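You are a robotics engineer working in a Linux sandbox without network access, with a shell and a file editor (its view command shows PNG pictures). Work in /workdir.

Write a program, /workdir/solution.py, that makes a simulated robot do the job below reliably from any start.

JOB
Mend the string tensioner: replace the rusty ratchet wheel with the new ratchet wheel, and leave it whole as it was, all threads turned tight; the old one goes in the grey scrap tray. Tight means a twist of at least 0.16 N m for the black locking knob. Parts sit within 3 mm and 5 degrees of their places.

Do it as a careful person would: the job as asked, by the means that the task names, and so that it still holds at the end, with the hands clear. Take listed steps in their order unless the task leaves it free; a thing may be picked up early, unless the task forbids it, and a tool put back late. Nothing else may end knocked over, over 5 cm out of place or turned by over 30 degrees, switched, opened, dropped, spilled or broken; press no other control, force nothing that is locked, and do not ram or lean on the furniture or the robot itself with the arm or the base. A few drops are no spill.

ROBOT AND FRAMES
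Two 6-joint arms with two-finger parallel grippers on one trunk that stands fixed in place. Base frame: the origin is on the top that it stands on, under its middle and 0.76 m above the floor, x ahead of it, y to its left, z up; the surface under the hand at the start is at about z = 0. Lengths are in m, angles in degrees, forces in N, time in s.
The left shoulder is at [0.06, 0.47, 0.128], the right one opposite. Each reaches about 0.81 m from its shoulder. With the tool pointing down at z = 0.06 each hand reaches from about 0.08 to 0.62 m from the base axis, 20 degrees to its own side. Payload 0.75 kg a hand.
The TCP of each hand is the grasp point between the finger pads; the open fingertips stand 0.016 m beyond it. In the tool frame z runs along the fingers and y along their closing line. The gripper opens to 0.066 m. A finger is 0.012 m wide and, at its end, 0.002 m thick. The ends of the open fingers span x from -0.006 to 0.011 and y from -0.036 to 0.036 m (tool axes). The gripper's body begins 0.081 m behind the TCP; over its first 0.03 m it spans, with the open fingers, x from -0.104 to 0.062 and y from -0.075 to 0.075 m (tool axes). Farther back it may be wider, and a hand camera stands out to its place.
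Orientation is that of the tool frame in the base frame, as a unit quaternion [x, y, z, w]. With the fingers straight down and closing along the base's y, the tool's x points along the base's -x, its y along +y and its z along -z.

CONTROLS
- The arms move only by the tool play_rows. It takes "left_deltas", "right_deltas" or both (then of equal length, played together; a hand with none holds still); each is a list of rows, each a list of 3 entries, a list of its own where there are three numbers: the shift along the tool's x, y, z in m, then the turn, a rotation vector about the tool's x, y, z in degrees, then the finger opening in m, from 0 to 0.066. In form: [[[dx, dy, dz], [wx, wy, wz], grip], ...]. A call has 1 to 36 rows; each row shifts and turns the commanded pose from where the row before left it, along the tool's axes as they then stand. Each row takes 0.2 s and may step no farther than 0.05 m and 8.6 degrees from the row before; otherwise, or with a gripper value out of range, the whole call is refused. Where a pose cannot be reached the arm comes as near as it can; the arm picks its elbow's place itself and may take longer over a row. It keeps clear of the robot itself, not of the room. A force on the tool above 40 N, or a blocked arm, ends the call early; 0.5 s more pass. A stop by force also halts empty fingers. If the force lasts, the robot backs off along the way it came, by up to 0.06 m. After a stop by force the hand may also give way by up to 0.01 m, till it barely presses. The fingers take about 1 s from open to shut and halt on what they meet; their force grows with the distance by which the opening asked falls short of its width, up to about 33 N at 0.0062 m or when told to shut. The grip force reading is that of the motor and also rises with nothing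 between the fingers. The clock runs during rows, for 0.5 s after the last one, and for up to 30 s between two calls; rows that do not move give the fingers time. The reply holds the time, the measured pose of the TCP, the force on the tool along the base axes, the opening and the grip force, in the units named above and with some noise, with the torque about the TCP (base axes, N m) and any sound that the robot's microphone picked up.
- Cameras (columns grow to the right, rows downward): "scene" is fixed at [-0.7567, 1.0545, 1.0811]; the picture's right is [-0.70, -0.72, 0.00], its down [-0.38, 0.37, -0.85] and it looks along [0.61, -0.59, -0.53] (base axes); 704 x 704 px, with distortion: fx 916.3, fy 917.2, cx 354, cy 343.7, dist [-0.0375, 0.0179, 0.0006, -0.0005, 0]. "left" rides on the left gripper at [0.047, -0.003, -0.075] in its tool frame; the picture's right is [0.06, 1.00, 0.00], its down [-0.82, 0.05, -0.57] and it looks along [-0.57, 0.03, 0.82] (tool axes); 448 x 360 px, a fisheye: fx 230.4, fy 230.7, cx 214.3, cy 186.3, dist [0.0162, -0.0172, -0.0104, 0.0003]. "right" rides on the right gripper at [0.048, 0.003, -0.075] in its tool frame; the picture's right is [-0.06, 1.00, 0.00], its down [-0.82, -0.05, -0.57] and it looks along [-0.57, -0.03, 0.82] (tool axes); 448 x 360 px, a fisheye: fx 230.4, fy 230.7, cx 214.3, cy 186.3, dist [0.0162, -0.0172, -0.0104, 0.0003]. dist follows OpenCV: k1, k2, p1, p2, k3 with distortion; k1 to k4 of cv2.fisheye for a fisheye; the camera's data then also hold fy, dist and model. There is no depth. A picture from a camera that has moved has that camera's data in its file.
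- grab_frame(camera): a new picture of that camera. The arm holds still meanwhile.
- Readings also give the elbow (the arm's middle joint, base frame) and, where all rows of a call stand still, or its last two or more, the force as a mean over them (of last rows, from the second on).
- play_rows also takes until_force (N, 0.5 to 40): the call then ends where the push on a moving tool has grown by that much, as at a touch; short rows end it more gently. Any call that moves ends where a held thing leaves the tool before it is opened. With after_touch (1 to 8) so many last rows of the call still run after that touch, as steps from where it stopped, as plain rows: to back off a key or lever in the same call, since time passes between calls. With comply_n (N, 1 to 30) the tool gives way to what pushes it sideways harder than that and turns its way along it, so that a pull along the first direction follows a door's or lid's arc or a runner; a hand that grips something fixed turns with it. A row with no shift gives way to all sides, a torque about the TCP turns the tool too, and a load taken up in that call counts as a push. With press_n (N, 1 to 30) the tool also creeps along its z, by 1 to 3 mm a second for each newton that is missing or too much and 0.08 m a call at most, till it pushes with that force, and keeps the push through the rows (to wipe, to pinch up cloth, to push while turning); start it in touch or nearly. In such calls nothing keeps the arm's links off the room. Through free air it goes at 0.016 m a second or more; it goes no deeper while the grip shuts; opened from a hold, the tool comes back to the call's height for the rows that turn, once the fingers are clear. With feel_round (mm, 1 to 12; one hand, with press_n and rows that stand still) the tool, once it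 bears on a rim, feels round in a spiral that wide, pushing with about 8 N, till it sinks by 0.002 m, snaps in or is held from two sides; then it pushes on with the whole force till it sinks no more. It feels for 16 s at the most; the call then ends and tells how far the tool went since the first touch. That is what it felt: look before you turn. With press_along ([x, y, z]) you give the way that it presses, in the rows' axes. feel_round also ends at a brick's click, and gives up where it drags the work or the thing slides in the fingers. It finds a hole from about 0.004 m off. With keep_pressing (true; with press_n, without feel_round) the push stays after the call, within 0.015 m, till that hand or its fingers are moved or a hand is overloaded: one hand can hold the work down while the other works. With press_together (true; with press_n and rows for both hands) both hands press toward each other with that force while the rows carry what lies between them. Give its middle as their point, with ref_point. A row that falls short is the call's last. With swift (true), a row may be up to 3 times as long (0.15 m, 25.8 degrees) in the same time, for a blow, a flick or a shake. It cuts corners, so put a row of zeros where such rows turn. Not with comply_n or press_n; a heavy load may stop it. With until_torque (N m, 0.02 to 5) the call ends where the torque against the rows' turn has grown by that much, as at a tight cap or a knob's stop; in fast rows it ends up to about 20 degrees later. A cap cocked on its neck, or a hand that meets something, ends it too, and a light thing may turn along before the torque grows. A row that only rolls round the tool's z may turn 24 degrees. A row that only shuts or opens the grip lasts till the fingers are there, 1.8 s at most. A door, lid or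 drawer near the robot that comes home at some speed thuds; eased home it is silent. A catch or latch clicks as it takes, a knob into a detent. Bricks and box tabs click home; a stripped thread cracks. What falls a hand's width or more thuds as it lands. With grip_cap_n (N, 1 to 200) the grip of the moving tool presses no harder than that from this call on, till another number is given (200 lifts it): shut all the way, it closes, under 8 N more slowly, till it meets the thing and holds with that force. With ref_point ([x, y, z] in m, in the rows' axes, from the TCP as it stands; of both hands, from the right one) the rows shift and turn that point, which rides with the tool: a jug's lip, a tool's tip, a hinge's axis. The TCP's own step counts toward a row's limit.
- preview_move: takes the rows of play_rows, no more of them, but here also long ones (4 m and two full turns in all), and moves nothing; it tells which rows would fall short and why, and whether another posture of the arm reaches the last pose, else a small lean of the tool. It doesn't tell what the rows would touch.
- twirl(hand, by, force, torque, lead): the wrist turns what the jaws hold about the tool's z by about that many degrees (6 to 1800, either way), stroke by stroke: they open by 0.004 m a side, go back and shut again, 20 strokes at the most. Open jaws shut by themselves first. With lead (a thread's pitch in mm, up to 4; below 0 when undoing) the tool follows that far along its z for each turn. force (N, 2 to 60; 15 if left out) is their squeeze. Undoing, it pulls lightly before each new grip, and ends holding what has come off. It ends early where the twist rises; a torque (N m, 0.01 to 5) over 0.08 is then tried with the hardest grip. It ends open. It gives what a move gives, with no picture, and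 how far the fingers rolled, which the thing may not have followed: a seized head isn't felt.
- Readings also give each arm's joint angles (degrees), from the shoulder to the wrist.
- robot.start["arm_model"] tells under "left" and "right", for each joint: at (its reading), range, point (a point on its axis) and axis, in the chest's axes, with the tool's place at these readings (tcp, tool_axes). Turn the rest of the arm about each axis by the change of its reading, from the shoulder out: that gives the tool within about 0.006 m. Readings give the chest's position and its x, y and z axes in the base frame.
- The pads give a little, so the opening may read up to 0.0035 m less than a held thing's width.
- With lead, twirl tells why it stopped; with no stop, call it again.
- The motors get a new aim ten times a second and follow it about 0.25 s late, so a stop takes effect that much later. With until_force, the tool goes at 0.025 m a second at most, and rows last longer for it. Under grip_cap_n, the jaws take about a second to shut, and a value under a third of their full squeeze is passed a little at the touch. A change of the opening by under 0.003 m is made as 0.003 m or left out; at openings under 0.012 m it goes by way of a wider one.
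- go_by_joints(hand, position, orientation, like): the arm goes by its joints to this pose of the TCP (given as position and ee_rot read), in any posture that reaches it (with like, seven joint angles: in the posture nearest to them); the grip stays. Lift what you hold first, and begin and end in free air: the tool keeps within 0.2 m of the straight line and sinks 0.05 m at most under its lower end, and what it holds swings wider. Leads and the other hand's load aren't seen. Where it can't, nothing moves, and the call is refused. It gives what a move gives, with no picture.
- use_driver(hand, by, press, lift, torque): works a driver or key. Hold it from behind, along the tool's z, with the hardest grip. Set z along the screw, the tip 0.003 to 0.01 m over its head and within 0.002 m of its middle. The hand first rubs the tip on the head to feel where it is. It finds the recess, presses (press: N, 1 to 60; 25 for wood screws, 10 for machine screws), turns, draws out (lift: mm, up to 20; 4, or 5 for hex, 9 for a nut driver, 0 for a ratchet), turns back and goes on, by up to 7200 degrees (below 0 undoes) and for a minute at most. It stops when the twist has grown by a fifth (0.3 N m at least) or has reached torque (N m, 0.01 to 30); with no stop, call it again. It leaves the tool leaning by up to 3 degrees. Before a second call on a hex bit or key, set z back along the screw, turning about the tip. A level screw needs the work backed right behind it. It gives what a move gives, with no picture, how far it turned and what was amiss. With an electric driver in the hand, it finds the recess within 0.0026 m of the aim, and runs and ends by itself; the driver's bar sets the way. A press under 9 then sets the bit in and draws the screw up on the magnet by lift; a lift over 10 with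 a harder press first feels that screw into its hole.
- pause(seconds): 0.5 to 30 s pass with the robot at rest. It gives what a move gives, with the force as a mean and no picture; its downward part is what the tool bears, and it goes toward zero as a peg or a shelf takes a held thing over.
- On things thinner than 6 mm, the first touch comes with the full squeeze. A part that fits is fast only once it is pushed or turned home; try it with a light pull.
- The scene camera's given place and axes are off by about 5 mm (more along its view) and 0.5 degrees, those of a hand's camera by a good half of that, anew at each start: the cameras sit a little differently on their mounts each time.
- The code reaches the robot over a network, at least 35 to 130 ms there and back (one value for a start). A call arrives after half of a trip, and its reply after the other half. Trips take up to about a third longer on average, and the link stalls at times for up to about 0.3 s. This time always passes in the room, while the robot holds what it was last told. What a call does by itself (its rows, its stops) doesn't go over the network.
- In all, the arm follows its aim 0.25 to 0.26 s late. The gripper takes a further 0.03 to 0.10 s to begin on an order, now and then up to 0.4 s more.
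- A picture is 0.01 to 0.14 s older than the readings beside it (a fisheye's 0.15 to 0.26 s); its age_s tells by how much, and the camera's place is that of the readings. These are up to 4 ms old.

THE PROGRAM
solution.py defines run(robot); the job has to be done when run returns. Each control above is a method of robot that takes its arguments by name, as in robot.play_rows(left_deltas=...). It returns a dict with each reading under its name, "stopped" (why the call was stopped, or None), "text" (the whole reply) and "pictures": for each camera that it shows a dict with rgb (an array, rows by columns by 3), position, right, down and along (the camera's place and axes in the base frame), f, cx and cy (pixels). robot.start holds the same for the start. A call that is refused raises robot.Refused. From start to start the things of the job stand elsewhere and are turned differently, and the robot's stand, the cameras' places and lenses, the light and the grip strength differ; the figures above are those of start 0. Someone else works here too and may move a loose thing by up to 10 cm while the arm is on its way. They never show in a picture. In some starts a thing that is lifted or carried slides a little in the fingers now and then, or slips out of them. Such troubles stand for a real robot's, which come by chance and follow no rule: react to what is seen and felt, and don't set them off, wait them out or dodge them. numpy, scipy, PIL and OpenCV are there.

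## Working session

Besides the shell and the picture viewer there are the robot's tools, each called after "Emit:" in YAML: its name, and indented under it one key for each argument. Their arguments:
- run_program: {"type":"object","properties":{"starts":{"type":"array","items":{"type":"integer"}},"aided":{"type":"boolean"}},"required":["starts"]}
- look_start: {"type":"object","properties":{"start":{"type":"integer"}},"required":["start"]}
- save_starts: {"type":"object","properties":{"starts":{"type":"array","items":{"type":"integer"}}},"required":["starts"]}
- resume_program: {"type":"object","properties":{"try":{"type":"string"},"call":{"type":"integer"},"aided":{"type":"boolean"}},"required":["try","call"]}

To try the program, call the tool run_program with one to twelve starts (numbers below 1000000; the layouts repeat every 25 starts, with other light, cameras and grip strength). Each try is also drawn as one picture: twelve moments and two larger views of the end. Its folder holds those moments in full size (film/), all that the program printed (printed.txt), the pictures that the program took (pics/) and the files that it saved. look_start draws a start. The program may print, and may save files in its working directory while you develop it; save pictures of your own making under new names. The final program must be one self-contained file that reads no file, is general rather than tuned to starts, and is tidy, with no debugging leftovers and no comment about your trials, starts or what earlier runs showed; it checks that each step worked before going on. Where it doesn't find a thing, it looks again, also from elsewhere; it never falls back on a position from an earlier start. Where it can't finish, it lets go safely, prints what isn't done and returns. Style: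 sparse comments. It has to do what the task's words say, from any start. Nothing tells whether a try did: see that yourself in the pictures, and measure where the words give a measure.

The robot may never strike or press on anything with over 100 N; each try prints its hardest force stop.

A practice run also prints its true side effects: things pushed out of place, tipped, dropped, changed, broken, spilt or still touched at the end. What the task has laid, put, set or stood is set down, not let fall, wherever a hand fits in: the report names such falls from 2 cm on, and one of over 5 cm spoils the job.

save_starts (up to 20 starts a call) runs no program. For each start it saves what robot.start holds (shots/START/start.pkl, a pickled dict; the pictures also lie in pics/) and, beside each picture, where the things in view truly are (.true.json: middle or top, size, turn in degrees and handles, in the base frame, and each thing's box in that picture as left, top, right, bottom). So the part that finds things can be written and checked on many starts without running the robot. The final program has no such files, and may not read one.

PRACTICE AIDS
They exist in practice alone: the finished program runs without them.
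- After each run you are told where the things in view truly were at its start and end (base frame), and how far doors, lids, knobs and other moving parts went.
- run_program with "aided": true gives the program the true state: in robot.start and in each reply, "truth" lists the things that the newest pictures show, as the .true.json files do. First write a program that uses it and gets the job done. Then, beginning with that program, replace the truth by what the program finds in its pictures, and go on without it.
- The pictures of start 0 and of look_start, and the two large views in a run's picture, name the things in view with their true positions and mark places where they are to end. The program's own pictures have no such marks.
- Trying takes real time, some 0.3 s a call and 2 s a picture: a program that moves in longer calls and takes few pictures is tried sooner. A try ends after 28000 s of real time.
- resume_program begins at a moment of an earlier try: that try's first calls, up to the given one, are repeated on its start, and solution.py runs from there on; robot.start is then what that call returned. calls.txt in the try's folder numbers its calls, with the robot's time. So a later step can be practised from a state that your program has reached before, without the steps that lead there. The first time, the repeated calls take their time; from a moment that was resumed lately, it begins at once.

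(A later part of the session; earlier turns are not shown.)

```bash
cd /workdir && cat src/g_job.py
```

```text
SURVEY = ((0.27, 0.33, 0.25, 0), (0.12, 0.24, 0.22, 0), (0.2, 0.27, 0.17, -45), (0.3, 0.2, 0.2, 45),
          (0.19, 0.12, 0.25, 0), (0.24, 0.08, 0.2, -45), (0.22, 0.03, 0.21, 40))
PITCH = 0.00125
STROKE = np.radians(330)
CLIMB = PITCH * STROKE / (2 * np.pi)
KNOB_SEATED, KNOB_FREE = 0.133, 0.141  # heights of its top
MEETING = np.array([0.25, 0.0, 0.28])  # where one hand passes a part to the other
SQUEEZE = 30
TWIST = 0.3


def home_pose(arm):
    p = np.array([0.2, 0.36 * np.sign(arm.foot[1]), 0.2])
    return p, arm.upright(p)


def waiting_pose(arm):
    p = MEETING + [-0.03, 0.25 * np.sign(arm.foot[1]), -0.02]
    return p, arm.upright(p)


class Lost(Setback):
    """A thing is not where it was thought to be."""

    def __init__(self, thing):
        super().__init__(f"the {thing.name} is not where it should be")
        thing.lost = True


class Job(Bench):
    def __init__(self, robot):
        super().__init__()
        self.robot = robot
        self.arms = self.left, self.right = Arm(robot, "left"), Arm(robot, "right")
        self.rusty, self.new, *self.spacers, self.knob = self.parts
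        self.active = None
        self.tight = False

    # Moving

    def move(self, arm, poses, **options):
        stopped = arm.follow(poses, **options)
        if arm.holds and (stopped or arm.width < 0.012):
            self.check_hold(arm)
        if stopped and "until_force" not in options and np.linalg.norm(arm.p - poses[-1][0]) > 0.012:
            raise Setback(f"the {arm.side} arm was stopped")
        return stopped

    def lower(self, arm, p, R, force=8):
        """Comes down to a pose; False if something is in the way. Joint friction, too, stops it now and then."""
        stalls = 0
        for more in [0, 3, 5] + [7] * 9:
            z = arm.p[2]
            if not self.move(arm, [(p, R)], step=0.005, until_force=force + more) or arm.p[2] < p[2] + 0.005:
                return True
            stalls = stalls + 1 if arm.p[2] > z - 0.003 else 0
            if stalls > 1 and more > 3:
                break
        return False

    def rise(self, arm):
        if arm.p[2] < self.safe_height(arm.p) - 0.005:
            self.move(arm, [(at(arm.p, self.safe_height(arm.p)), arm.R)], step=0.012)

    def travel(self, arm, p, R):
        """Goes to a pose by the near side of the table, low over the cloth and high over the tensioner."""
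        if self.active not in (None, arm):
            self.retire(self.active)
        self.active = arm
        corners = [arm.p[:2], p[:2]]
        inner, outer = sorted(corners, key=lambda xy: abs(xy[1]))
        if outer[0] > inner[0] + 0.04 and apart(inner, outer) > 0.15:
            corners.insert(1, np.array([inner[0] + 0.03, outer[1]]))
        marks = np.r_[0.0, np.cumsum(apart(corners[1:], corners[:-1]))]
        ends = arm.lean_and_turn(arm.p, arm.R), arm.lean_and_turn(p, R)
        near = marks[-1] < 0.02 and abs(ends[0][1] - ends[1][1]) < 0.3
        poses = []
        for k in np.linspace(0.0, 1.0, int(max(marks[-1] / 0.025, abs(ends[0][1] - ends[1][1]) / 0.5)) + 2):
            way = k * marks[-1]
            xy = np.array([np.interp(way, marks, axis) for axis in np.transpose(corners)])
            xy = unit(xy) * max(apart(xy, TRUNK), min(0.14, *apart(corners[::len(corners) - 1], TRUNK)))
            lean, turn = ((1 - k) * a + k * b for a, b in zip(*ends))
            z = max(0.0 if near else self.safe_height(xy), arm.p[2] - way, p[2] - (marks[-1] - way))
            poses.append((arm.nearest(xy, z), rot(lean) @ arm.upright(xy, turn)))
        self.move(arm, poses + [(p, R)], rest=0)
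        arm.sync(arm.command)

    def retire(self, arm):
        if self.spindle is None:
            self.move(arm, [(arm.nearest(arm.p, 0.2), arm.R), home_pose(arm)], step=0.045)
        else:
            self.travel(arm, *home_pose(arm))
        self.active = None

    def other(self, arm):
        return self.left if arm is self.right else self.right

    def nearest_arm(self, *places):
        return min(self.arms, key=lambda arm: max(map(arm.distance, places)) - 0.03 * (arm is self.right))

    def worker(self, *places):
        """An arm that reaches all these places, if there is one."""
        arm = self.nearest_arm(*places)
        margin = 0.012 * (arm is self.left)
        return arm if all(arm.beyond(p, self.safe_height(p)) < -margin for p in places) else None

    # Finding things

    def survey(self, arm, around, span):
        """Calibrates an arm and finds the tensioner as that arm sees it."""
        side, views = np.sign(arm.foot[1]), []

        def look_from(p, turn):
            self.move(arm, [(p, arm.upright(p, np.radians(side * turn)))], step=0.045, rest=3)
            views.append(arm.look())

        def knob_over(p, views):
            return self.knob.fit(views, at(p, KNOB_SEATED), LEVEL, [0.004, 0.004, 0.001, 0, 0, 0])

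        def knob_score(p):
            return np.mean(sorted(knob_over(p, [view])[2] for view in views)[-2:])

        for shift in (0.0, -0.03, -0.015):
            for x, y, z, turn in SURVEY:
                look_from(np.array([x + shift, side * (y + shift), z]), turn)
            if not calibrate(arm, views):
                continue
            p, R, score = max(self.base.seek(views, around, span), key=lambda fit: fit[2] + knob_score(fit[0]))
            if score + knob_score(p) < 0.88:
                continue
            for turn in (50, -50) if arm.beyond(p, 0.175) < 0.03 else (10, -10):
                look_from(arm.nearest(p, 0.175), turn)
            calibrate(arm, views)
            top, _, score = knob_over(p, views[-2:])
            if score > 0.35:
                self.base.p, self.base.R, _ = self.base.fit(views[-3:], p, R)
                self.retire(arm)
                return views, top, self.base.yaw
        raise Trouble("the tensioner was not found")

    def find_things(self):
        left_views, seen, seen_yaw = self.survey(self.left, np.array([0.22, -0.03]), 0.25)
        right_views, top, yaw = self.survey(self.right, seen, 0.12)
        self.left.shift_frame(seen, top, wrap(yaw - seen_yaw, np.pi))
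        for view in left_views:
            view.place(self.left.errors)
        self.spindle = top[:2]
        self.bare = bare_cloth(left_views) | bare_cloth(right_views)
        self.leaflet = Leaflet(self.bare, left_views + right_views)
        self.clutter = find_racket(left_views)
        for points in self.clutter:
            cv2.fillConvexPoly(self.bare, TABLE.cells(points).astype(np.int32), 0)
        for part in [self.rusty, self.knob] + self.spacers:
            part.p = self.seat(part)
        self.tray.p, self.tray.R, score = self.tray.seek(right_views, np.array([0.25, -0.33]), 0.22)[0]
        if score < 0.55:
            self.locate(self.tray, self.right)
        self.new.p, self.new.R, score = max(
            [(at((0.22, 0.22), 0.02), LEVEL, 0.0)] + [fit for view in left_views[:5] for fit in self.new.seek(view)
                                                     if not self.claimed(self.new, fit[0])], key=lambda fit: fit[2])
        p, R, borne = self.board.seek(left_views, self.new.p, 0.1)[0]
        if borne > 0.45:
            self.board.p, self.board.R = p, R
        if score < 0.42:
            self.search(self.new)

    def look_round(self, arm, place, z=0.18):
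        views, p = [], arm.nearest(place, z)
        for turn in np.radians([-110, 0, 110]):
            self.travel(arm, p, arm.upright(p, turn))
            views.append(arm.look())
        return views

    def locate(self, box, arm):
        """Finds the tray or the base anew."""
        place = box.p
        for z in (0.2, 0.24):
            p, R, score = box.seek(self.look_round(arm, place, z), box.p, 0.15)[0]
            if score > 0.5:
                box.p, box.R, box.lost = p, R, False
                return
            place = p
        raise Trouble(f"the {box.name} was not found")

    def check_base(self, view):
        _, R, score = self.base.fit([view], self.base.p, self.base.R)
        if score < 0.4:
            raise Lost(self.base)
        self.base.R = R

    def follow_base(self):
        """Finds the tensioner anew, and its spindle by the uppermost part."""
        stack = [part for part in self.parts if self.on_spindle(part) and not part.lost]
        self.locate(self.base, self.nearest_arm(self.spindle))
        self.shift_spindle(self.base.p[:2] - self.spindle)
        if stack and self.confirm(stack[-1], stack[-1].p, LEVEL):
            self.shift_spindle(stack[-1].p[:2] - self.spindle)

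    def refit(self, part, view, spread):
        """Takes a part's pose from a close view; gives how far it lay from where it was thought to be."""
        threaded = self.on_spindle(part)
        level = [spread, spread, spread / 2, 0, 0, 0]
        if threaded:
            p, R, score = part.fit([self.past_spindle(view, part)], part.p, part.R, level)
        else:
            p, R, score = part.fit([view], part.p, part.R, level[:3] + [0.1, 0.1, 0])
        if score < 0.33:
            if threaded:
                self.check_base(view)
            raise Lost(part)
        if not threaded and R[2, 2] > np.cos(np.radians(7)):
            p, R, _ = part.fit([view], p, LEVEL, level, reach=4)
        moved = np.linalg.norm(p - part.p)
        if threaded and part is not self.knob:
            # The base stands loose and may creep.
            self.shift_spindle((p[:2] - self.spindle) * (0.7 if apart(p, self.spindle) > 0.0025 else 0.15))
        part.p, part.R = p, R
        return moved

    def confirm(self, part, p, R):
        """Looks at a place from two sides for a part standing there."""
        arm, views = self.nearest_arm(p), []
        over = arm.nearest(p, max(self.safe_height(p), p[2] + 0.06))
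        for turn in np.radians([-40, 40]):
            self.travel(arm, over, arm.upright(over, turn))
            views.append(arm.look())
        tilt = 0.12 * (apart(p, self.spindle) > 0.01)
        if not tilt:
            views = [self.past_spindle(view, part) for view in views]
        p, R, score = max((part.fit(views, start, R, [0.004] * 3 + [tilt, tilt, 0], reach=10)
                           for start in (p, at(p, part.height))), key=lambda fit: fit[2])
        found = score > (0.42 if tilt else 0.36) and p[2] > part.height - 0.004
        if found:
            part.p, part.R, part.lost = p, R, False
        return found

    def search(self, part):
        """Looks for a part: on the spindle, round where it was, and then all over the table."""
        last, tried = part.p, []
        if apart(last, self.spindle) < 0.08 and self.confirm(part, self.seat(part), LEVEL):
            return
        for place in [last] + [last[:2] + 0.12 * toward(a) for a in np.radians([180, -60, 60])] + [
                (x, y) for y in (-0.15, -0.3, 0.15, 0.3) for x in (0.12, 0.28)]:
            place = np.array([np.clip(place[0], 0.12, max(0.28, last[0])), place[1]])
            views = self.look_round(self.nearest_arm(place), place)
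            guesses = sorted((fit for view in views for fit in part.seek(view)), key=lambda fit: -fit[2])
            for p, R, score in guesses:
                if score > 0.44 and not self.claimed(part, p) and all(apart(p, other) > 0.01 for other in tried):
                    if self.confirm(part, p, R):
                        return
                    tried.append(p)
        raise Trouble(f"the {part.name} was not found")

    def review(self):
        """Makes sure of all parts that lie loose."""
        for part in self.parts:
            if not self.on_spindle(part) and not self.confirm(part, part.p, part.R):
                self.search(part)

    # Holding things

    def check_hold(self, arm):
        if arm.width > 0.012:
            arm.play([arm.command] * 4)
        if arm.width < 0.012:
            part, arm.holds = arm.holds, None
            part.p = arm.p.copy()
            raise Lost(part)

    def in_hand(self, arm):
        """Sees how the held part lies in the fingers."""
        part, view, best = arm.holds, arm.look(), 0.3
        for shift, tilt in [((0, 0), 0.0), ((0, 0.004), 0.0), ((0, 0.008), 0.0), ((0, -0.004), 0.0),
                            ((0.004, 0), 0.0), ((-0.004, 0), 0.0), ((0, 0), 0.2), ((0, 0), -0.2)]:
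            p = view.tool_p + view.tool_R @ (part.held_p + [shift[0], 0, shift[1]])
            R = view.tool_R @ rot([0, tilt, 0]) @ part.held_R
            p, R, score = part.fit([view], p, R, [0.003, 0.001, 0.002, 0.01, 0.1, 0])
            if score > best + 0.03:
                best, part.p, part.R = score, p, R
        if best == 0.3 or arm.width < 0.012:
            self.check_hold(arm)
            part.p, part.R = view.tool_p + view.tool_R @ part.held_p, view.tool_R @ part.held_R
        part.held_p, part.held_R = (part.p - view.tool_p) @ view.tool_R, view.tool_R.T @ part.R
        return view.without(part.hull(part.p, part.R, 0.002))

    def check_level(self, part):
        if part.held_R[2, 2] > -np.cos(np.radians(14)):
            raise Setback(f"the {part.name} is held askew")

    def holding_pose(self, arm, bottom, R):
        """The tool's pose, near R, with which the part it holds stands level on a point."""
        part = arm.holds
        if (R @ part.held_R)[2, 2] < np.cos(np.radians(3)):
            R = turn_onto(R @ part.held_R[:, 2], UP) @ R
        return bottom - R @ (part.held_p - part.height * part.held_R[:, 2]), R

    def grip_axes(self, arm, part):
        """The tool's axes for taking a part. Near the robot's body or far from it the hand may have to lean."""
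        if self.on_spindle(part):
            return self.spindle_axes(arm)
        places = [part.p, part.under_wrist]
        if min(apart(places, TRUNK)) > 0.15 and min(arm.distance(places)) > 0.2 and arm.beyond(places[1], LOW) < 0:
            return self.grip_choices(arm, part)[0][0]
        body = min(TRUNK, arm.foot[:2], key=lambda xy: apart(xy, part.p))
        margin = 0.005 * at(unit(body - part.p[:2]), 0.0)
        over = arm.nearest(unit(part.p[:2]) * max(apart(part.p, TRUNK), 0.1), HOVER)
        self.travel(arm, over, arm.upright(over))
        for R, _ in self.grip_choices(arm, part, (0, -15, 15, -30, 30))[:120]:
            if arm.beyond(part.p - 0.25 * (R[:, 2] + UP), LOW) < 0 and arm.reaches(part.tool_at(R) + margin, R):
                return R
        raise Trouble(f"the {part.name} cannot be reached")

    def reach_round(self, arm, part, wanted=None):
        """Brings the open fingers round a part."""
        threaded = self.on_spindle(part)
        for _ in range(4):
            R = self.grip_axes(arm, part) if wanted is None else wanted
            self.travel(arm, at(self.spindle, HOVER) if threaded else part.tool_at(R) - 0.05 * R[:, 2], R)
            before = part.R[:, 2]
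            if self.refit(part, arm.look(), 0.004) < 0.005 and before @ part.R[:, 2] > 0.995:
                break
        if threaded and np.linalg.norm(part.p - self.seat(part)) < 0.003:
            part.p = self.seat(part)
        self.close_in(arm, part, R, feel=not threaded)

    def close_in(self, arm, part, R, feel):
        """Goes the last bit till the fingers are seen round the part; on the table it feels for what is in the way."""
        lead = np.zeros(3)
        for within in (0.0025, 0.003, 0.003, 0.004, 0.004):
            p = part.tool_at(R) + lead
            self.move(arm, [(p - (0.035 if feel else 0.015) * R[:, 2], R)], step=0.012)
            if not feel:
                self.move(arm, [(p, R)], step=0.005)
            elif not self.lower(arm, p, R):
                self.clutter.append(arm.p + np.array([TIPS + [0, y, 0] for y in (-OPEN / 2, OPEN / 2)]) @ arm.R.T)
                self.rise(arm)
                self.review()
                break
            view = arm.look()
            self.refit(part, view, 0.002)
            if np.abs((view.tool_p - part.tool_at(view.tool_R)) @ view.tool_R).max() < within:
                x, _, z = part.R[:, 2] @ view.tool_R
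                part.held_p, part.held_R = (part.p - view.tool_p) @ view.tool_R, rot([0, np.arctan(x / z), 0]) @ DOWN
                return
            lead = np.clip(0.3 * lead + 0.7 * (p - arm.p), -0.006, 0.006)
        raise Setback(f"the fingers did not come round the {part.name}")

    def let_go(self, arm):
        part, arm.holds = arm.holds, None
        part.p, part.R = arm.p + arm.R @ part.held_p, LEVEL
        if self.on_spindle(part):
            part.p = self.seat(part)
        arm.set_grip(OPEN)
        self.move(arm, [(arm.p - 0.035 * arm.R[:, 2], arm.R)], step=0.015)
        self.refit(part, arm.look(), 0.002)

    def take(self, arm, part):
        self.reach_round(arm, part)
        threaded = self.on_spindle(part)
        arm.set_grip(0.0, grip_cap_n=SQUEEZE)
        arm.holds = part
        self.check_hold(arm)
        self.move(arm, [(at(arm.p, HOVER) if threaded else arm.p + 0.025 * part.R[:, 2], arm.R)], step=0.012)

    def set_down(self, arm, spot, R):
        """Lowers the held part from over a spot and lets it go; not if something is in the way."""
        self.move(arm, [(arm.p - UP * 0.008, arm.R)], step=0.004)
        if not self.lower(arm, *self.holding_pose(arm, spot - UP * 0.001, R)):
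            self.move(arm, [self.holding_pose(arm, spot + UP * 0.04, R)])
            return False
        self.let_go(arm)
        return True

    def lay_aside(self, arm, near, also=None):
        """Sets the held part down where this arm, and also another, can take it up again."""
        part = arm.holds
        for attempt in range(4):
            spot, R = self.free_spot(part, [arm] if also in (None, arm) else [arm, also], near)
            part.p = spot + UP * part.height
            self.travel(arm, *self.holding_pose(arm, spot + UP * 0.04, R))
            self.in_hand(arm)
            if self.set_down(arm, spot, R):
                return self.review() if attempt else None
            self.bare[apart(TABLE.points(0.0), spot) < 0.05] = 0
        raise Trouble(f"there is no room for the {part.name}")

    def face_other(self, arm, roll, short):
        """Points the hand across at the other, this far short of where they meet."""
        side = np.sign(arm.foot[1])
        R = rot([-side * np.pi / 2, 0, 0]) @ pointing_down(-side * np.pi / 2) @ rot(-side * roll * UP)
        self.move(arm, [waiting_pose(arm), (MEETING - short * R[:, 2], R)])
        return R

    def turn_over(self, part):
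        """Passes a part to the other hand, which takes it from its other side."""
        giver = self.nearest_arm(part.under_wrist)
        taker = self.other(giver)
        self.take(giver, part)
        self.check_level(part)
        self.travel(giver, *waiting_pose(giver))
        try:
            self.face_other(giver, 0.0, 0.0)
            self.in_hand(giver)
            R = self.face_other(taker, np.pi / 2, 0.08)
            other_side = copy.copy(part)
            other_side.p, other_side.R = part.p - part.height * part.R[:, 2], part.R @ DOWN
            other_side.upended = not part.upended
            self.refit(other_side, taker.look(), 0.005)
            self.close_in(taker, other_side, R, feel=False)
            taker.set_grip(0.0, grip_cap_n=SQUEEZE)
            if taker.width > part.radius:
                giver.set_grip(OPEN)
                part.held_p, part.held_R, part.upended = other_side.held_p, other_side.held_R, other_side.upended
                giver.holds, taker.holds = None, part
        finally:
            idle, self.active = (giver, taker) if taker.holds else (taker, giver)
            idle.set_grip(OPEN)
            self.move(idle, [(idle.p - 0.07 * idle.R[:, 2], idle.R), waiting_pose(idle)])
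            self.move(self.active, [waiting_pose(self.active)])
            self.move(idle, [home_pose(idle)])
        self.lay_aside(self.active, self.active.p, self.nearest_arm(self.spindle))

    # The steps of the job

    def free_hand(self):
        arm = self.active
        if arm:
            if not arm.holds:
                arm.set_grip(OPEN)
            self.rise(arm)
            if arm.holds:
                self.lay_aside(arm, arm.p, self.nearest_arm(self.spindle))

    def recover(self):
        self.free_hand()
        if self.base.lost:
            self.follow_base()
        for part in self.parts:
            if part.lost:
                self.search(part)

    def persist(self, step, part):
        setback = None
        for _ in range(8):
            try:
                if setback:
                    print(f"Trying again: {setback}.")
                    self.recover()
                return step(part)
            except Setback as error:
                setback = error
        raise Trouble(str(setback))

    def bring(self, part, goal):
        """Takes a part with an arm that reaches the goal; the other arm hands it over if need be."""
        if not self.worker(part.under_wrist, goal):
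            arm = self.nearest_arm(part.under_wrist)
            self.take(arm, part)
            self.lay_aside(arm, (0.18, 0.0), self.other(arm))
        arm = self.worker(part.under_wrist, goal)
        if not arm:
            raise Setback(f"the {part.name} is out of reach")
        self.take(arm, part)
        self.check_level(part)
        return arm

    def park(self, part):
        if self.base.distance(part.p) > part.radius + 0.005:
            return
        arm = self.nearest_arm(part.under_wrist)
        if part is self.knob and self.on_spindle(part):
            self.unscrew(arm)
        else:
            self.take(arm, part)
        self.lay_aside(arm, (0.12, 0.22 * np.sign(arm.foot[1])))

    def scrapped(self):
        return not self.rusty.lost and self.tray.distance(self.rusty.p, -0.02) == 0 and self.rusty.p[2] < 0.025

    def scrap(self, part):
        if self.scrapped():
            return
        tray = self.tray
        arm = self.bring(part, tray.p)
        for _ in range(4):
            R = arm.upright(tray.p, wrap(tray.yaw + np.pi / 2 - arm.heading(tray.p), np.pi))
            self.travel(arm, *self.holding_pose(arm, at(tray.p, 0.06), R))
            p, turned, score = tray.fit([self.in_hand(arm)], tray.p, tray.R, reach=8)
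            if score > 0.5:
                tray.p, tray.R = p, turned
                if self.set_down(arm, at(tray.p, 0.004), R):
                    return
            self.locate(tray, arm)
        raise Trouble("the rusty wheel does not go into the tray")

    def enter(self, arm, depth):
        """Feels the held part onto the spindle's tip."""
        part, R = arm.holds, self.spindle_axes(arm)
        self.travel(arm, *self.holding_pose(arm, at(self.spindle, SPINDLE_TIP + 0.02), R))
        for offset in [np.zeros(2)] * 3 + [0.0012 * toward(a) for a in np.radians([0, 180, 90, 270])]:
            self.check_base(self.in_hand(arm))
            self.check_level(part)
            p, tool = self.holding_pose(arm, at(self.spindle + offset, SPINDLE_TIP + 0.004), R)
            arm.aim(p, tool)
            for _ in range(2):
                self.move(arm, [(at(arm.p, p[2] - depth - 0.008), tool)], step=0.002, until_force=8)
                self.in_hand(arm)
                bottom = part.p - part.height * part.R[:, 2]
                if bottom[2] < SPINDLE_TIP - depth + 0.003 and apart(bottom, self.spindle) < 0.004:
                    return
                if bottom[2] > SPINDLE_TIP:
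                    break
            self.move(arm, [(at(arm.p, p[2] + 0.012), arm.R)], step=0.008)
        self.base.lost = True
        raise Setback(f"the {part.name} did not go onto the spindle")

    def seated(self, part):
        return not part.lost and self.on_spindle(part) and abs(part.p[2] - self.seat(part)[2]) < 0.0045

    def mount(self, part):
        if self.seated(part):
            return
        arm = self.bring(part, self.spindle)
        self.enter(arm, 0.012)
        p, R = self.holding_pose(arm, at(self.spindle, part.seat - 0.002), self.spindle_axes(arm))
        if not self.lower(arm, p, R, force=10) and arm.p[2] > p[2] + 0.015:
            raise Setback(f"the {part.name} jams on the spindle")
        self.let_go(arm)
        if not self.seated(part):
            raise Setback(f"the {part.name} is not down on its seat")

    def regrip(self, arm, turn, top):
        arm.set_grip(0.046, rest=0)
        arm.roll(turn)
        p = top + UP * self.knob.grip[2]
        if not -0.0045 < arm.p[2] - p[2] < 0.0035 or apart(arm.p, p) > 0.003 or arm.R[2, 2] > -np.cos(np.radians(2.5)):
            arm.set_grip(OPEN, rest=0)
            arm.aim(p, turn_onto(arm.R[:, 2], -UP) @ arm.R, within=0.001)
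        arm.set_grip(0.0, rest=1, grip_cap_n=SQUEEZE)

    def unscrew(self, arm):
        knob = self.knob
        self.reach_round(arm, knob, arm.upright(self.spindle, -STROKE / 2))
        arm.set_grip(0.0, grip_cap_n=SQUEEZE)
        self.tight = False
        top = at(self.spindle, knob.p[2])
        for _ in range(14):
            arm.roll(STROKE / 2)
            top[2] = min(top[2] + CLIMB, KNOB_FREE)
            if top[2] > KNOB_FREE - CLIMB / 2:
                command, knob.held_p = arm.command.copy(), (top - arm.p) @ arm.R
                self.move(arm, [(arm.p + UP * 0.004, arm.R)], step=0.002)
                if arm.force[2] > -11 and not self.move(arm, [(at(arm.p, HOVER), arm.R)], step=0.003, until_force=9):
                    arm.holds = knob
                    return self.check_hold(arm)
                arm.play([command] * 2)
            self.regrip(arm, -STROKE / 2, top)
        raise Setback("the knob did not come off")

    def screw_on(self, knob):
        if self.tight:
            return
        if self.on_spindle(knob):
            arm = self.nearest_arm(self.spindle)
            self.reach_round(arm, knob, arm.upright(self.spindle, STROKE / 2))
            arm.set_grip(0.0, grip_cap_n=SQUEEZE)
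        else:
            arm = self.bring(knob, self.spindle)
            self.enter(arm, 0.006)
            arm.holds = None
        top = at(self.spindle, knob.p[2])
        for _ in range(12):
            turn = arm.turn
            snug = arm.roll(-STROKE / 2, until_torque=0.12)
            top[2] = max(top[2] - CLIMB * (turn - arm.turn) / STROKE, KNOB_SEATED)
            self.regrip(arm, 0.0 if snug else STROKE / 2, top)
            if snug:
                break
        arm.set_grip(0.0, grip_cap_n=200)
        stopped = arm.roll(arm.turn - np.radians(100), pace=3, until_torque=TWIST) or ""
        arm.set_grip(OPEN)
        self.rise(arm)
        knob.p, knob.R = self.seat(knob), LEVEL
        self.refit(knob, arm.look(), 0.002)
        if "torque" not in stopped:
            raise Setback("the knob is not tight yet")
        if not self.seated(knob):
            self.park(knob)
            raise Setback("the knob jammed above its seat")
        self.tight = True

    def check_scrap(self, part):
        if not self.confirm(part, part.p, part.R):
            self.locate(self.tray, self.active)
            raise Lost(part)
        self.scrap(part)

    def steps(self):
        return ([(self.park, part) for part in [self.knob] + self.spacers[::-1]] + [(self.scrap, self.rusty)]
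                + [(self.mount, part) for part in [self.new] + self.spacers]
                + [(self.screw_on, self.knob), (self.check_scrap, self.rusty)])

    def run(self):
        for arm in self.arms:
            arm.sync()
        self.find_things()
        for step, part in self.steps():
            self.persist(step, part)
        self.retire(self.active)

    def undone(self):
        if self.spindle is None:
            return ["the tensioner is untouched"]
        faults = [] if self.scrapped() else ["the rusty wheel is not in the tray"]
        faults += [f"the {part.name} is not in its place" for part in [self.new] + self.spacers if not self.seated(part)]
        return faults + ([] if self.tight else ["the knob is not tightened"])

    def give_up(self):
        for _ in range(2):
            with contextlib.suppress(Trouble, self.robot.Refused):
                self.free_hand()
                if self.active:
                    self.retire(self.active)


def run(robot):
    job = Job(robot)
    try:
        job.run()
        print("The tensioner is mended.")
    except (Trouble, robot.Refused) as trouble:
        job.give_up()
        print(f"Stopped, as {trouble}. Not done: {'; '.join(job.undone()) or 'the last check'}.")
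```

```bash
cd /workdir && cat src/e_things.py
```

```text
CHROMA = np.array([[1, -1, 0], [1, 1, -2]], np.float32).T / np.sqrt([2, 6], dtype=np.float32)
GREY = (-0.02, -0.1)
GLARE = 245
BORE = ring(0.0052)
LEANINGS = [rot(at(0.65 * toward(yaw), 0.0)) for yaw in np.radians(np.arange(0, 360, 60))]
SPINDLE_TIP = 0.121
BODY, SWING = 0.07, 0.135  # how far behind the TCP the gripper's body begins, and how wide it swings


class Part:
    """A round part. Its pose (p, R) is that of the middle of its top face, or of its underside if it is upended."""

    def __init__(self, name, seat, height, radius, depth, face, colour, outlines, shades=(0.4, 5.0)):
        self.name, self.seat, self.height, self.radius = name, seat, height, radius
        self.face, self.colour, self.shades = face, np.array(colour, np.float32), shades
        # Where its top lies in the hand. The knob, which has no hole, sits on the wrist's axis.
        self.grip = TIPS * [face[0] > 0, 0, 1] - UP * depth
        self.outlines, self.details = outlines, [[outline] for outline in outlines]
        self.p, self.R, self.lost, self.upended = None, LEVEL, False, False
        self.held_p, self.held_R = self.grip, DOWN

    def tool_at(self, R):
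        """Where the TCP holds the part by its rim, with the tool in these axes."""
        return self.p - 0.007 * self.R[:, 2] - R @ (self.grip + UP * 0.007)

    @property
    def under_wrist(self):
        """The place over which the wrist has to be to take the part, which may lie tilted."""
        return self.p + 0.25 * (self.R[:, 2] - UP)

    def hull(self, p, R, margin=0.0):
        rim = ring(self.radius + margin).points[::4]
        return p + np.vstack([rim, rim - UP * self.height]) @ R.T

    def likeness(self, rgb):
        """How well colours match the part's, however bright; glare may wash them out."""
        chroma = np.log(rgb + 12) @ CHROMA
        share = np.clip(chroma @ self.colour / (self.colour @ self.colour), 0.6, 1.3)
        return np.exp(-0.5 * ((chroma - share[..., None] * self.colour) ** 2).sum(-1) / 0.12 ** 2)

    def face_colours(self, view, p, R):
        points = np.stack([p + ring(0.01).points * r / 0.01 @ R.T for r in np.linspace(*self.face, 4)])
        seen = view.sample(view.free, points, cv2.INTER_NEAREST) > 0
        return view.sample(view.rgb, points)[seen] if seen.mean() > 0.4 else None

    def face_match(self, view, p, R):
        rgb = self.face_colours(view, p, R)
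        return 0.0 if rgb is None else float(np.maximum(self.likeness(rgb), 0.5 * (rgb.max(1) > GLARE)).mean())

    def shade_match(self, view, p, R):
        """Whether the face is about as light as the part's, beside the rest of the picture."""
        rgb = self.face_colours(view, p, R)
        shade = 1.0 if rgb is None else (np.median(rgb.mean(1)) + 1) / (np.median(view.gray) + 1)
        return min(1.0, shade / self.shades[0], self.shades[1] / shade)

    def fit(self, views, p, R, spread, reach=8):
        """The nearby pose that the views bear out best, and how well, from 0 to 1."""
        p, R, borne, seen = fit_outline(views, self.outlines[self.upended], p, R, spread, reach)
        in_shadow = R[2, 2] < 0.3
        colour = 1.0 if in_shadow else max(self.face_match(view, p, R) for view in views)
        return p, R, borne * min(1.0, colour / 0.5, seen / 0.5)

    def fit_details(self, views, p, R, spread):
        fits = [fit_outline(views, outline, p, R, spread, 4) for outline in self.details[self.upended]]
        return max(fits, key=lambda fit: fit[2])[:3]

    def turned_over(self):
        part = copy.copy(self)
        part.upended = not self.upended
        return part

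    def fit_loose(self, views, starts, reach=8):
        """The best pose near any of some poses, its score, and whether the part is upended in it."""
        found = []
        for part in [self, self.turned_over()][:len(self.outlines)]:
            p, R, score = max((part.fit(views, p, R, [0.004] * 3 + [0.15, 0.15, 0], reach) for p, R in starts),
                              key=lambda fit: fit[2])
            borne = part.fit_details(views, p, R, [0.001] * 3 + [0, 0, 0.04])[2]
            evidence = borne * np.sqrt(part.details[part.upended][0].visible)
            found.append((evidence, p, R, min(score, 1.3 * borne), part.upended))
        return max(found, key=lambda fit: fit[0])[1:]

    def candidates(self, view, count=5):
        """Places that look like the part's face."""
        z = self.height + 0.006
        grid = Grid(view.t[:2] - 1.3 * (view.t[2] - z), view.t[:2] + 1.3 * (view.t[2] - z), 0.0015)
        points = grid.points(z)
        seen = (view.sample(view.free, points, cv2.INTER_NEAREST) > 0).astype(np.float32)
        rgb = cv2.GaussianBlur(view.sample(view.rgb, points), (0, 0), 0.7)
        light = np.log(rgb.mean(2) + 12)
        slope = np.hypot(*np.gradient(light))
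        even = (self.likeness(rgb) / (1 + (slope / 0.08) ** 2)).astype(np.float32)
        distance = np.hypot(*np.mgrid[-25:26, -25:26]) * grid.cell

        def mean(image, inner, outer):
            kernel = ((distance >= inner) & (distance <= outer)).astype(np.float32)
            return cv2.filter2D(image * seen, -1, kernel / kernel.sum(), borderType=cv2.BORDER_CONSTANT)

        score = mean(even, *self.face) - 0.5 * mean(even, self.radius + 0.003, self.radius + 0.009)
        if self.face[0]:
            score *= 0.6 + np.clip(mean(light, 0.007, 0.011) - mean(light, 0.0, 0.005), 0.0, 0.8)
        score *= mean(seen, 0.0, 0.012) > 0.95
        return [at(xy, z) for xy, value in peaks(score, grid, count) if value > 0.1]

    def seek(self, view, leanings=()):
        """Poses, with their scores, in which the part may be lying somewhere in a view."""
        found, lies = [], [(z, LEVEL) for z in (0.0, 0.01, 0.02)] + [(z, R) for z in (0.012, 0.035) for R in leanings]
        for p in self.candidates(view):
            p, R, score, _ = self.fit_loose([view], [(view.on_level(view.project(p), self.height + z), R)
                                                     for z, R in lies])
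            if p[2] > self.height - 0.012:
                found.append((p, R, score * self.shade_match(view, p, R)))
        return sorted(found, key=lambda fit: -fit[2])


class Ratchet(Part):
    """A wheel that is found by its blurred rim, and then placed more exactly by its single teeth."""

    def __init__(self, name, colour):
        hub, yaws = BORE + ring(0.0134), np.radians(np.arange(0, 18, 3))
        super().__init__(name, 0.03, 0.015, 0.026, 0.0125, (0.007, 0.021), colour,
                         [hub + ring(0.0246, -0.0043, rough=0.001), BORE + ring(0.0248, rough=0.001)])
        self.details = [[hub + saw((0.0266, 0.0236), -0.0038, 20, yaw) for yaw in yaws],
                        [BORE + saw((0.0236, 0.0266), 0.0, 20, yaw) for yaw in yaws]]

    def fit(self, views, p, R, spread, reach=8):
        p, R, score = super().fit(views, p, R, spread, reach)
        if score > 0.3:
            p, R, _ = self.fit_details(views, p, R, spread[:5] + [0.04])
        return p, R, score


def make_parts():
    stepped = BORE + ring(0.0193) + ring(0.0239, -0.0048) + ring(0.0236, -0.014, 1)
    plain = BORE + ring(0.0237, 0.0, -1) + ring(0.0238, -0.01, 1)
    return (
        Ratchet("rusty ratchet wheel", (0.23, 0.2)),
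        Ratchet("new ratchet wheel", GREY),
        Part("brass drum half", 0.045, 0.014, 0.024, 0.0125, (0.007, 0.017), (0.19, 0.78), [stepped, plain]),
        Part("blue drum half", 0.059, 0.014, 0.024, 0.0115, (0.007, 0.021), (-0.4, -0.8), [plain, stepped]),
        Part("white nylon collar", 0.073, 0.016, 0.013, 0.0125, (0.0068, 0.0112), GREY,
             [BORE + ring(0.0128, 0.0, -1) + ring(0.0129, -0.016, 1)], shades=(1.8, 20.0)),
        Part("red hand wheel", 0.089, 0.018, 0.0255, 0.014, (0.007, 0.022), (0.67, 0.32),
             [BORE + ring(0.0254, 0.0, -1) + ring(0.0256, -0.0126, 1)]),
        Part("black locking knob", 0.108, 0.025, 0.0167, 0.0135, (0.0, 0.014), GREY,
             [ring(0.0165, 0.0, -1) + ring(0.0159, 0.0, 1) + ring(0.0161, -0.0176, 1)], shades=(0.01, 0.8)))


class Box:
    """A flat thing on the table, known by its upper edge: a rectangle, or an oval if it has no corners."""

    def __init__(self, name, length, width, height, side=0, corner=None):
        self.name, self.size, self.height = name, np.array([length, width]), height
        self.outline = rectangle(length, width, side, corner) if corner else oval(length, width)
        self.edge = rectangle(length, width) if corner else self.outline
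        self.p, self.R, self.lost = None, LEVEL, False

    @property
    def yaw(self):
        return np.arctan2(self.R[1, 0], self.R[0, 0])

    @property
    def rim(self):
        return self.p + self.edge.points @ self.R.T

    def fit(self, views, p, R, reach=6):
        p, R, borne, seen = fit_outline(views, self.outline, p, R, [0.003, 0.003, 0, 0, 0, 0.04], reach)
        return p, R, borne * min(1.0, seen * len(views) / 0.4)

    def distance(self, xy, margin=0.0):
        local = (np.asarray(xy)[..., :2] - self.p[:2]) @ self.R[:2, :2]
        return np.linalg.norm(np.maximum(np.abs(local) - self.size / 2 - margin, 0.0), axis=-1)

    def seek(self, views, around, span):
        """Poses within span of a place, with their scores, the best first."""
        grid = Grid(around[:2] - span - self.size[0], around[:2] + span + self.size[0], 0.002)
        edges = [sum(maps) for maps in zip(*(level_edges(view, grid, self.height) for view in views))]
        near = np.hypot(grid.x - around[0], grid.y - around[1]) < span
        guesses = []
        for yaw in np.radians(np.arange(0, 180, 3)):
            votes, seen = outline_votes(edges, grid, self.edge, yaw)
            guesses += [(score, tuple(xy), yaw) for xy, score in peaks(near * votes / (seen + 0.5), grid, 2, 0.03)]
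        distinct = []
        for _, xy, yaw in sorted(guesses, reverse=True):
            if len(distinct) < 8 and all(apart(xy, a) > 0.012 or abs(wrap(yaw - b, np.pi)) > 0.15 for a, b in distinct):
                distinct.append((xy, yaw))
        return sorted((self.fit(views, at(xy, self.height), rot(UP * yaw)) for xy, yaw in distinct),
                      key=lambda fit: -fit[2])


def find_racket(views):
    """Points on the rim of the racket's head and along its shaft, if it is in sight."""
    head = Box("racket's head", 0.25, 0.198, 0.012)
    head.p, head.R, score = head.seek(views, np.array([0.4, 0.3]), 0.22)[0]
    if score < 0.5:
        return []
    sides = line([0.135, -0.0033, 0], [0.33, -0.0033, 0]) + line([0.33, 0.0033, 0], [0.135, 0.0033, 0])
    p, R, _, _ = max((fit_outline(views, sides, head.p, head.R @ rot(UP * turn), [0, 0.002, 0.003, 0, 0, 0.04], 10)
                      for turn in (0.0, np.pi)), key=lambda fit: fit[2])
    return [head.rim, p + sides.points @ R.T]


class Leaflet:
    """The tall card that leans back behind the tensioner. Its pose is that of its foot's middle, x pointing back."""

    HALF, HEIGHT, LEAN, MARGIN = 0.21, 0.265, 0.5, 0.015

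    def __init__(self, bare, views):
        p, R = self.guess(bare, views)
        end, slope = np.array([0.0, self.HALF, 0.0]), np.array([self.LEAN, 0.0, 1.0])
        edges = [line(a, b, gap=0.01) for a, b in
                 ((-end, end), (end, end + self.HEIGHT * slope), (-end + self.HEIGHT * slope, -end))]
        self.p, self.R, _, _ = max((fit_outline(views, edges[0] + edges[1] + edges[2], p + R @ [0, y, 0], R,
                                                [0.02, 0.02, 0, 0, 0, 0.07], reach=16)
                                    for y in np.linspace(-0.045, 0.045, 7)), key=lambda fit: fit[2])
        self.points = self.p + np.array([z * slope + k * (1 + self.MARGIN / self.HALF) * end
                                         for z in np.arange(0.0, self.HEIGHT, 0.01)
                                         for k in np.linspace(-1, 1, 31)]) @ self.R.T

    def guess(self, bare, views):
        """A rough pose, from the cloth that the card hides."""
        cloth = np.float32(2.0 * bare - (sum(view.flat_seen for view in views) > 1))[::5, ::5]
        grid = TABLE.coarser(5)
        window, guesses = Grid((-0.26, -0.26), (0.261, 0.261), grid.cell).points(0.0), []
        for yaw in np.radians(np.arange(-40, 41, 2)):
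            back, along, _ = np.moveaxis(window @ rot(UP * yaw), 2, 0)
            card = (np.abs(along) < self.HALF) & (back > 0.03) & (back < 0.13)
            rim = (np.abs(along) < self.HALF + 0.04) & (back > -0.015) & (back < 0.13) & ~card
            scores = cv2.filter2D(cloth, -1, rim / rim.sum() - card / card.sum(), borderType=cv2.BORDER_CONSTANT)
            guesses += [(score, tuple(xy), yaw) for xy, score in peaks(scores, grid, 1)]
        _, xy, yaw = max(guesses)
        return at(xy, 0.0), rot(UP * yaw)

    def headroom(self, xy):
        """How high the TCP has to be at a place for the hand to turn all round clear of the card."""
        back, along = np.moveaxis((np.asarray(xy)[..., :2] - self.p[:2]) @ self.R[:2, :2], -1, 0)
        aside = np.clip(np.abs(along) - self.HALF - self.MARGIN, 0.0, SWING)
        height = np.minimum((back + np.sqrt(SWING ** 2 - aside ** 2)) / self.LEAN, self.HEIGHT)
        return np.minimum(height - BODY, 8 * (SWING - aside))
```

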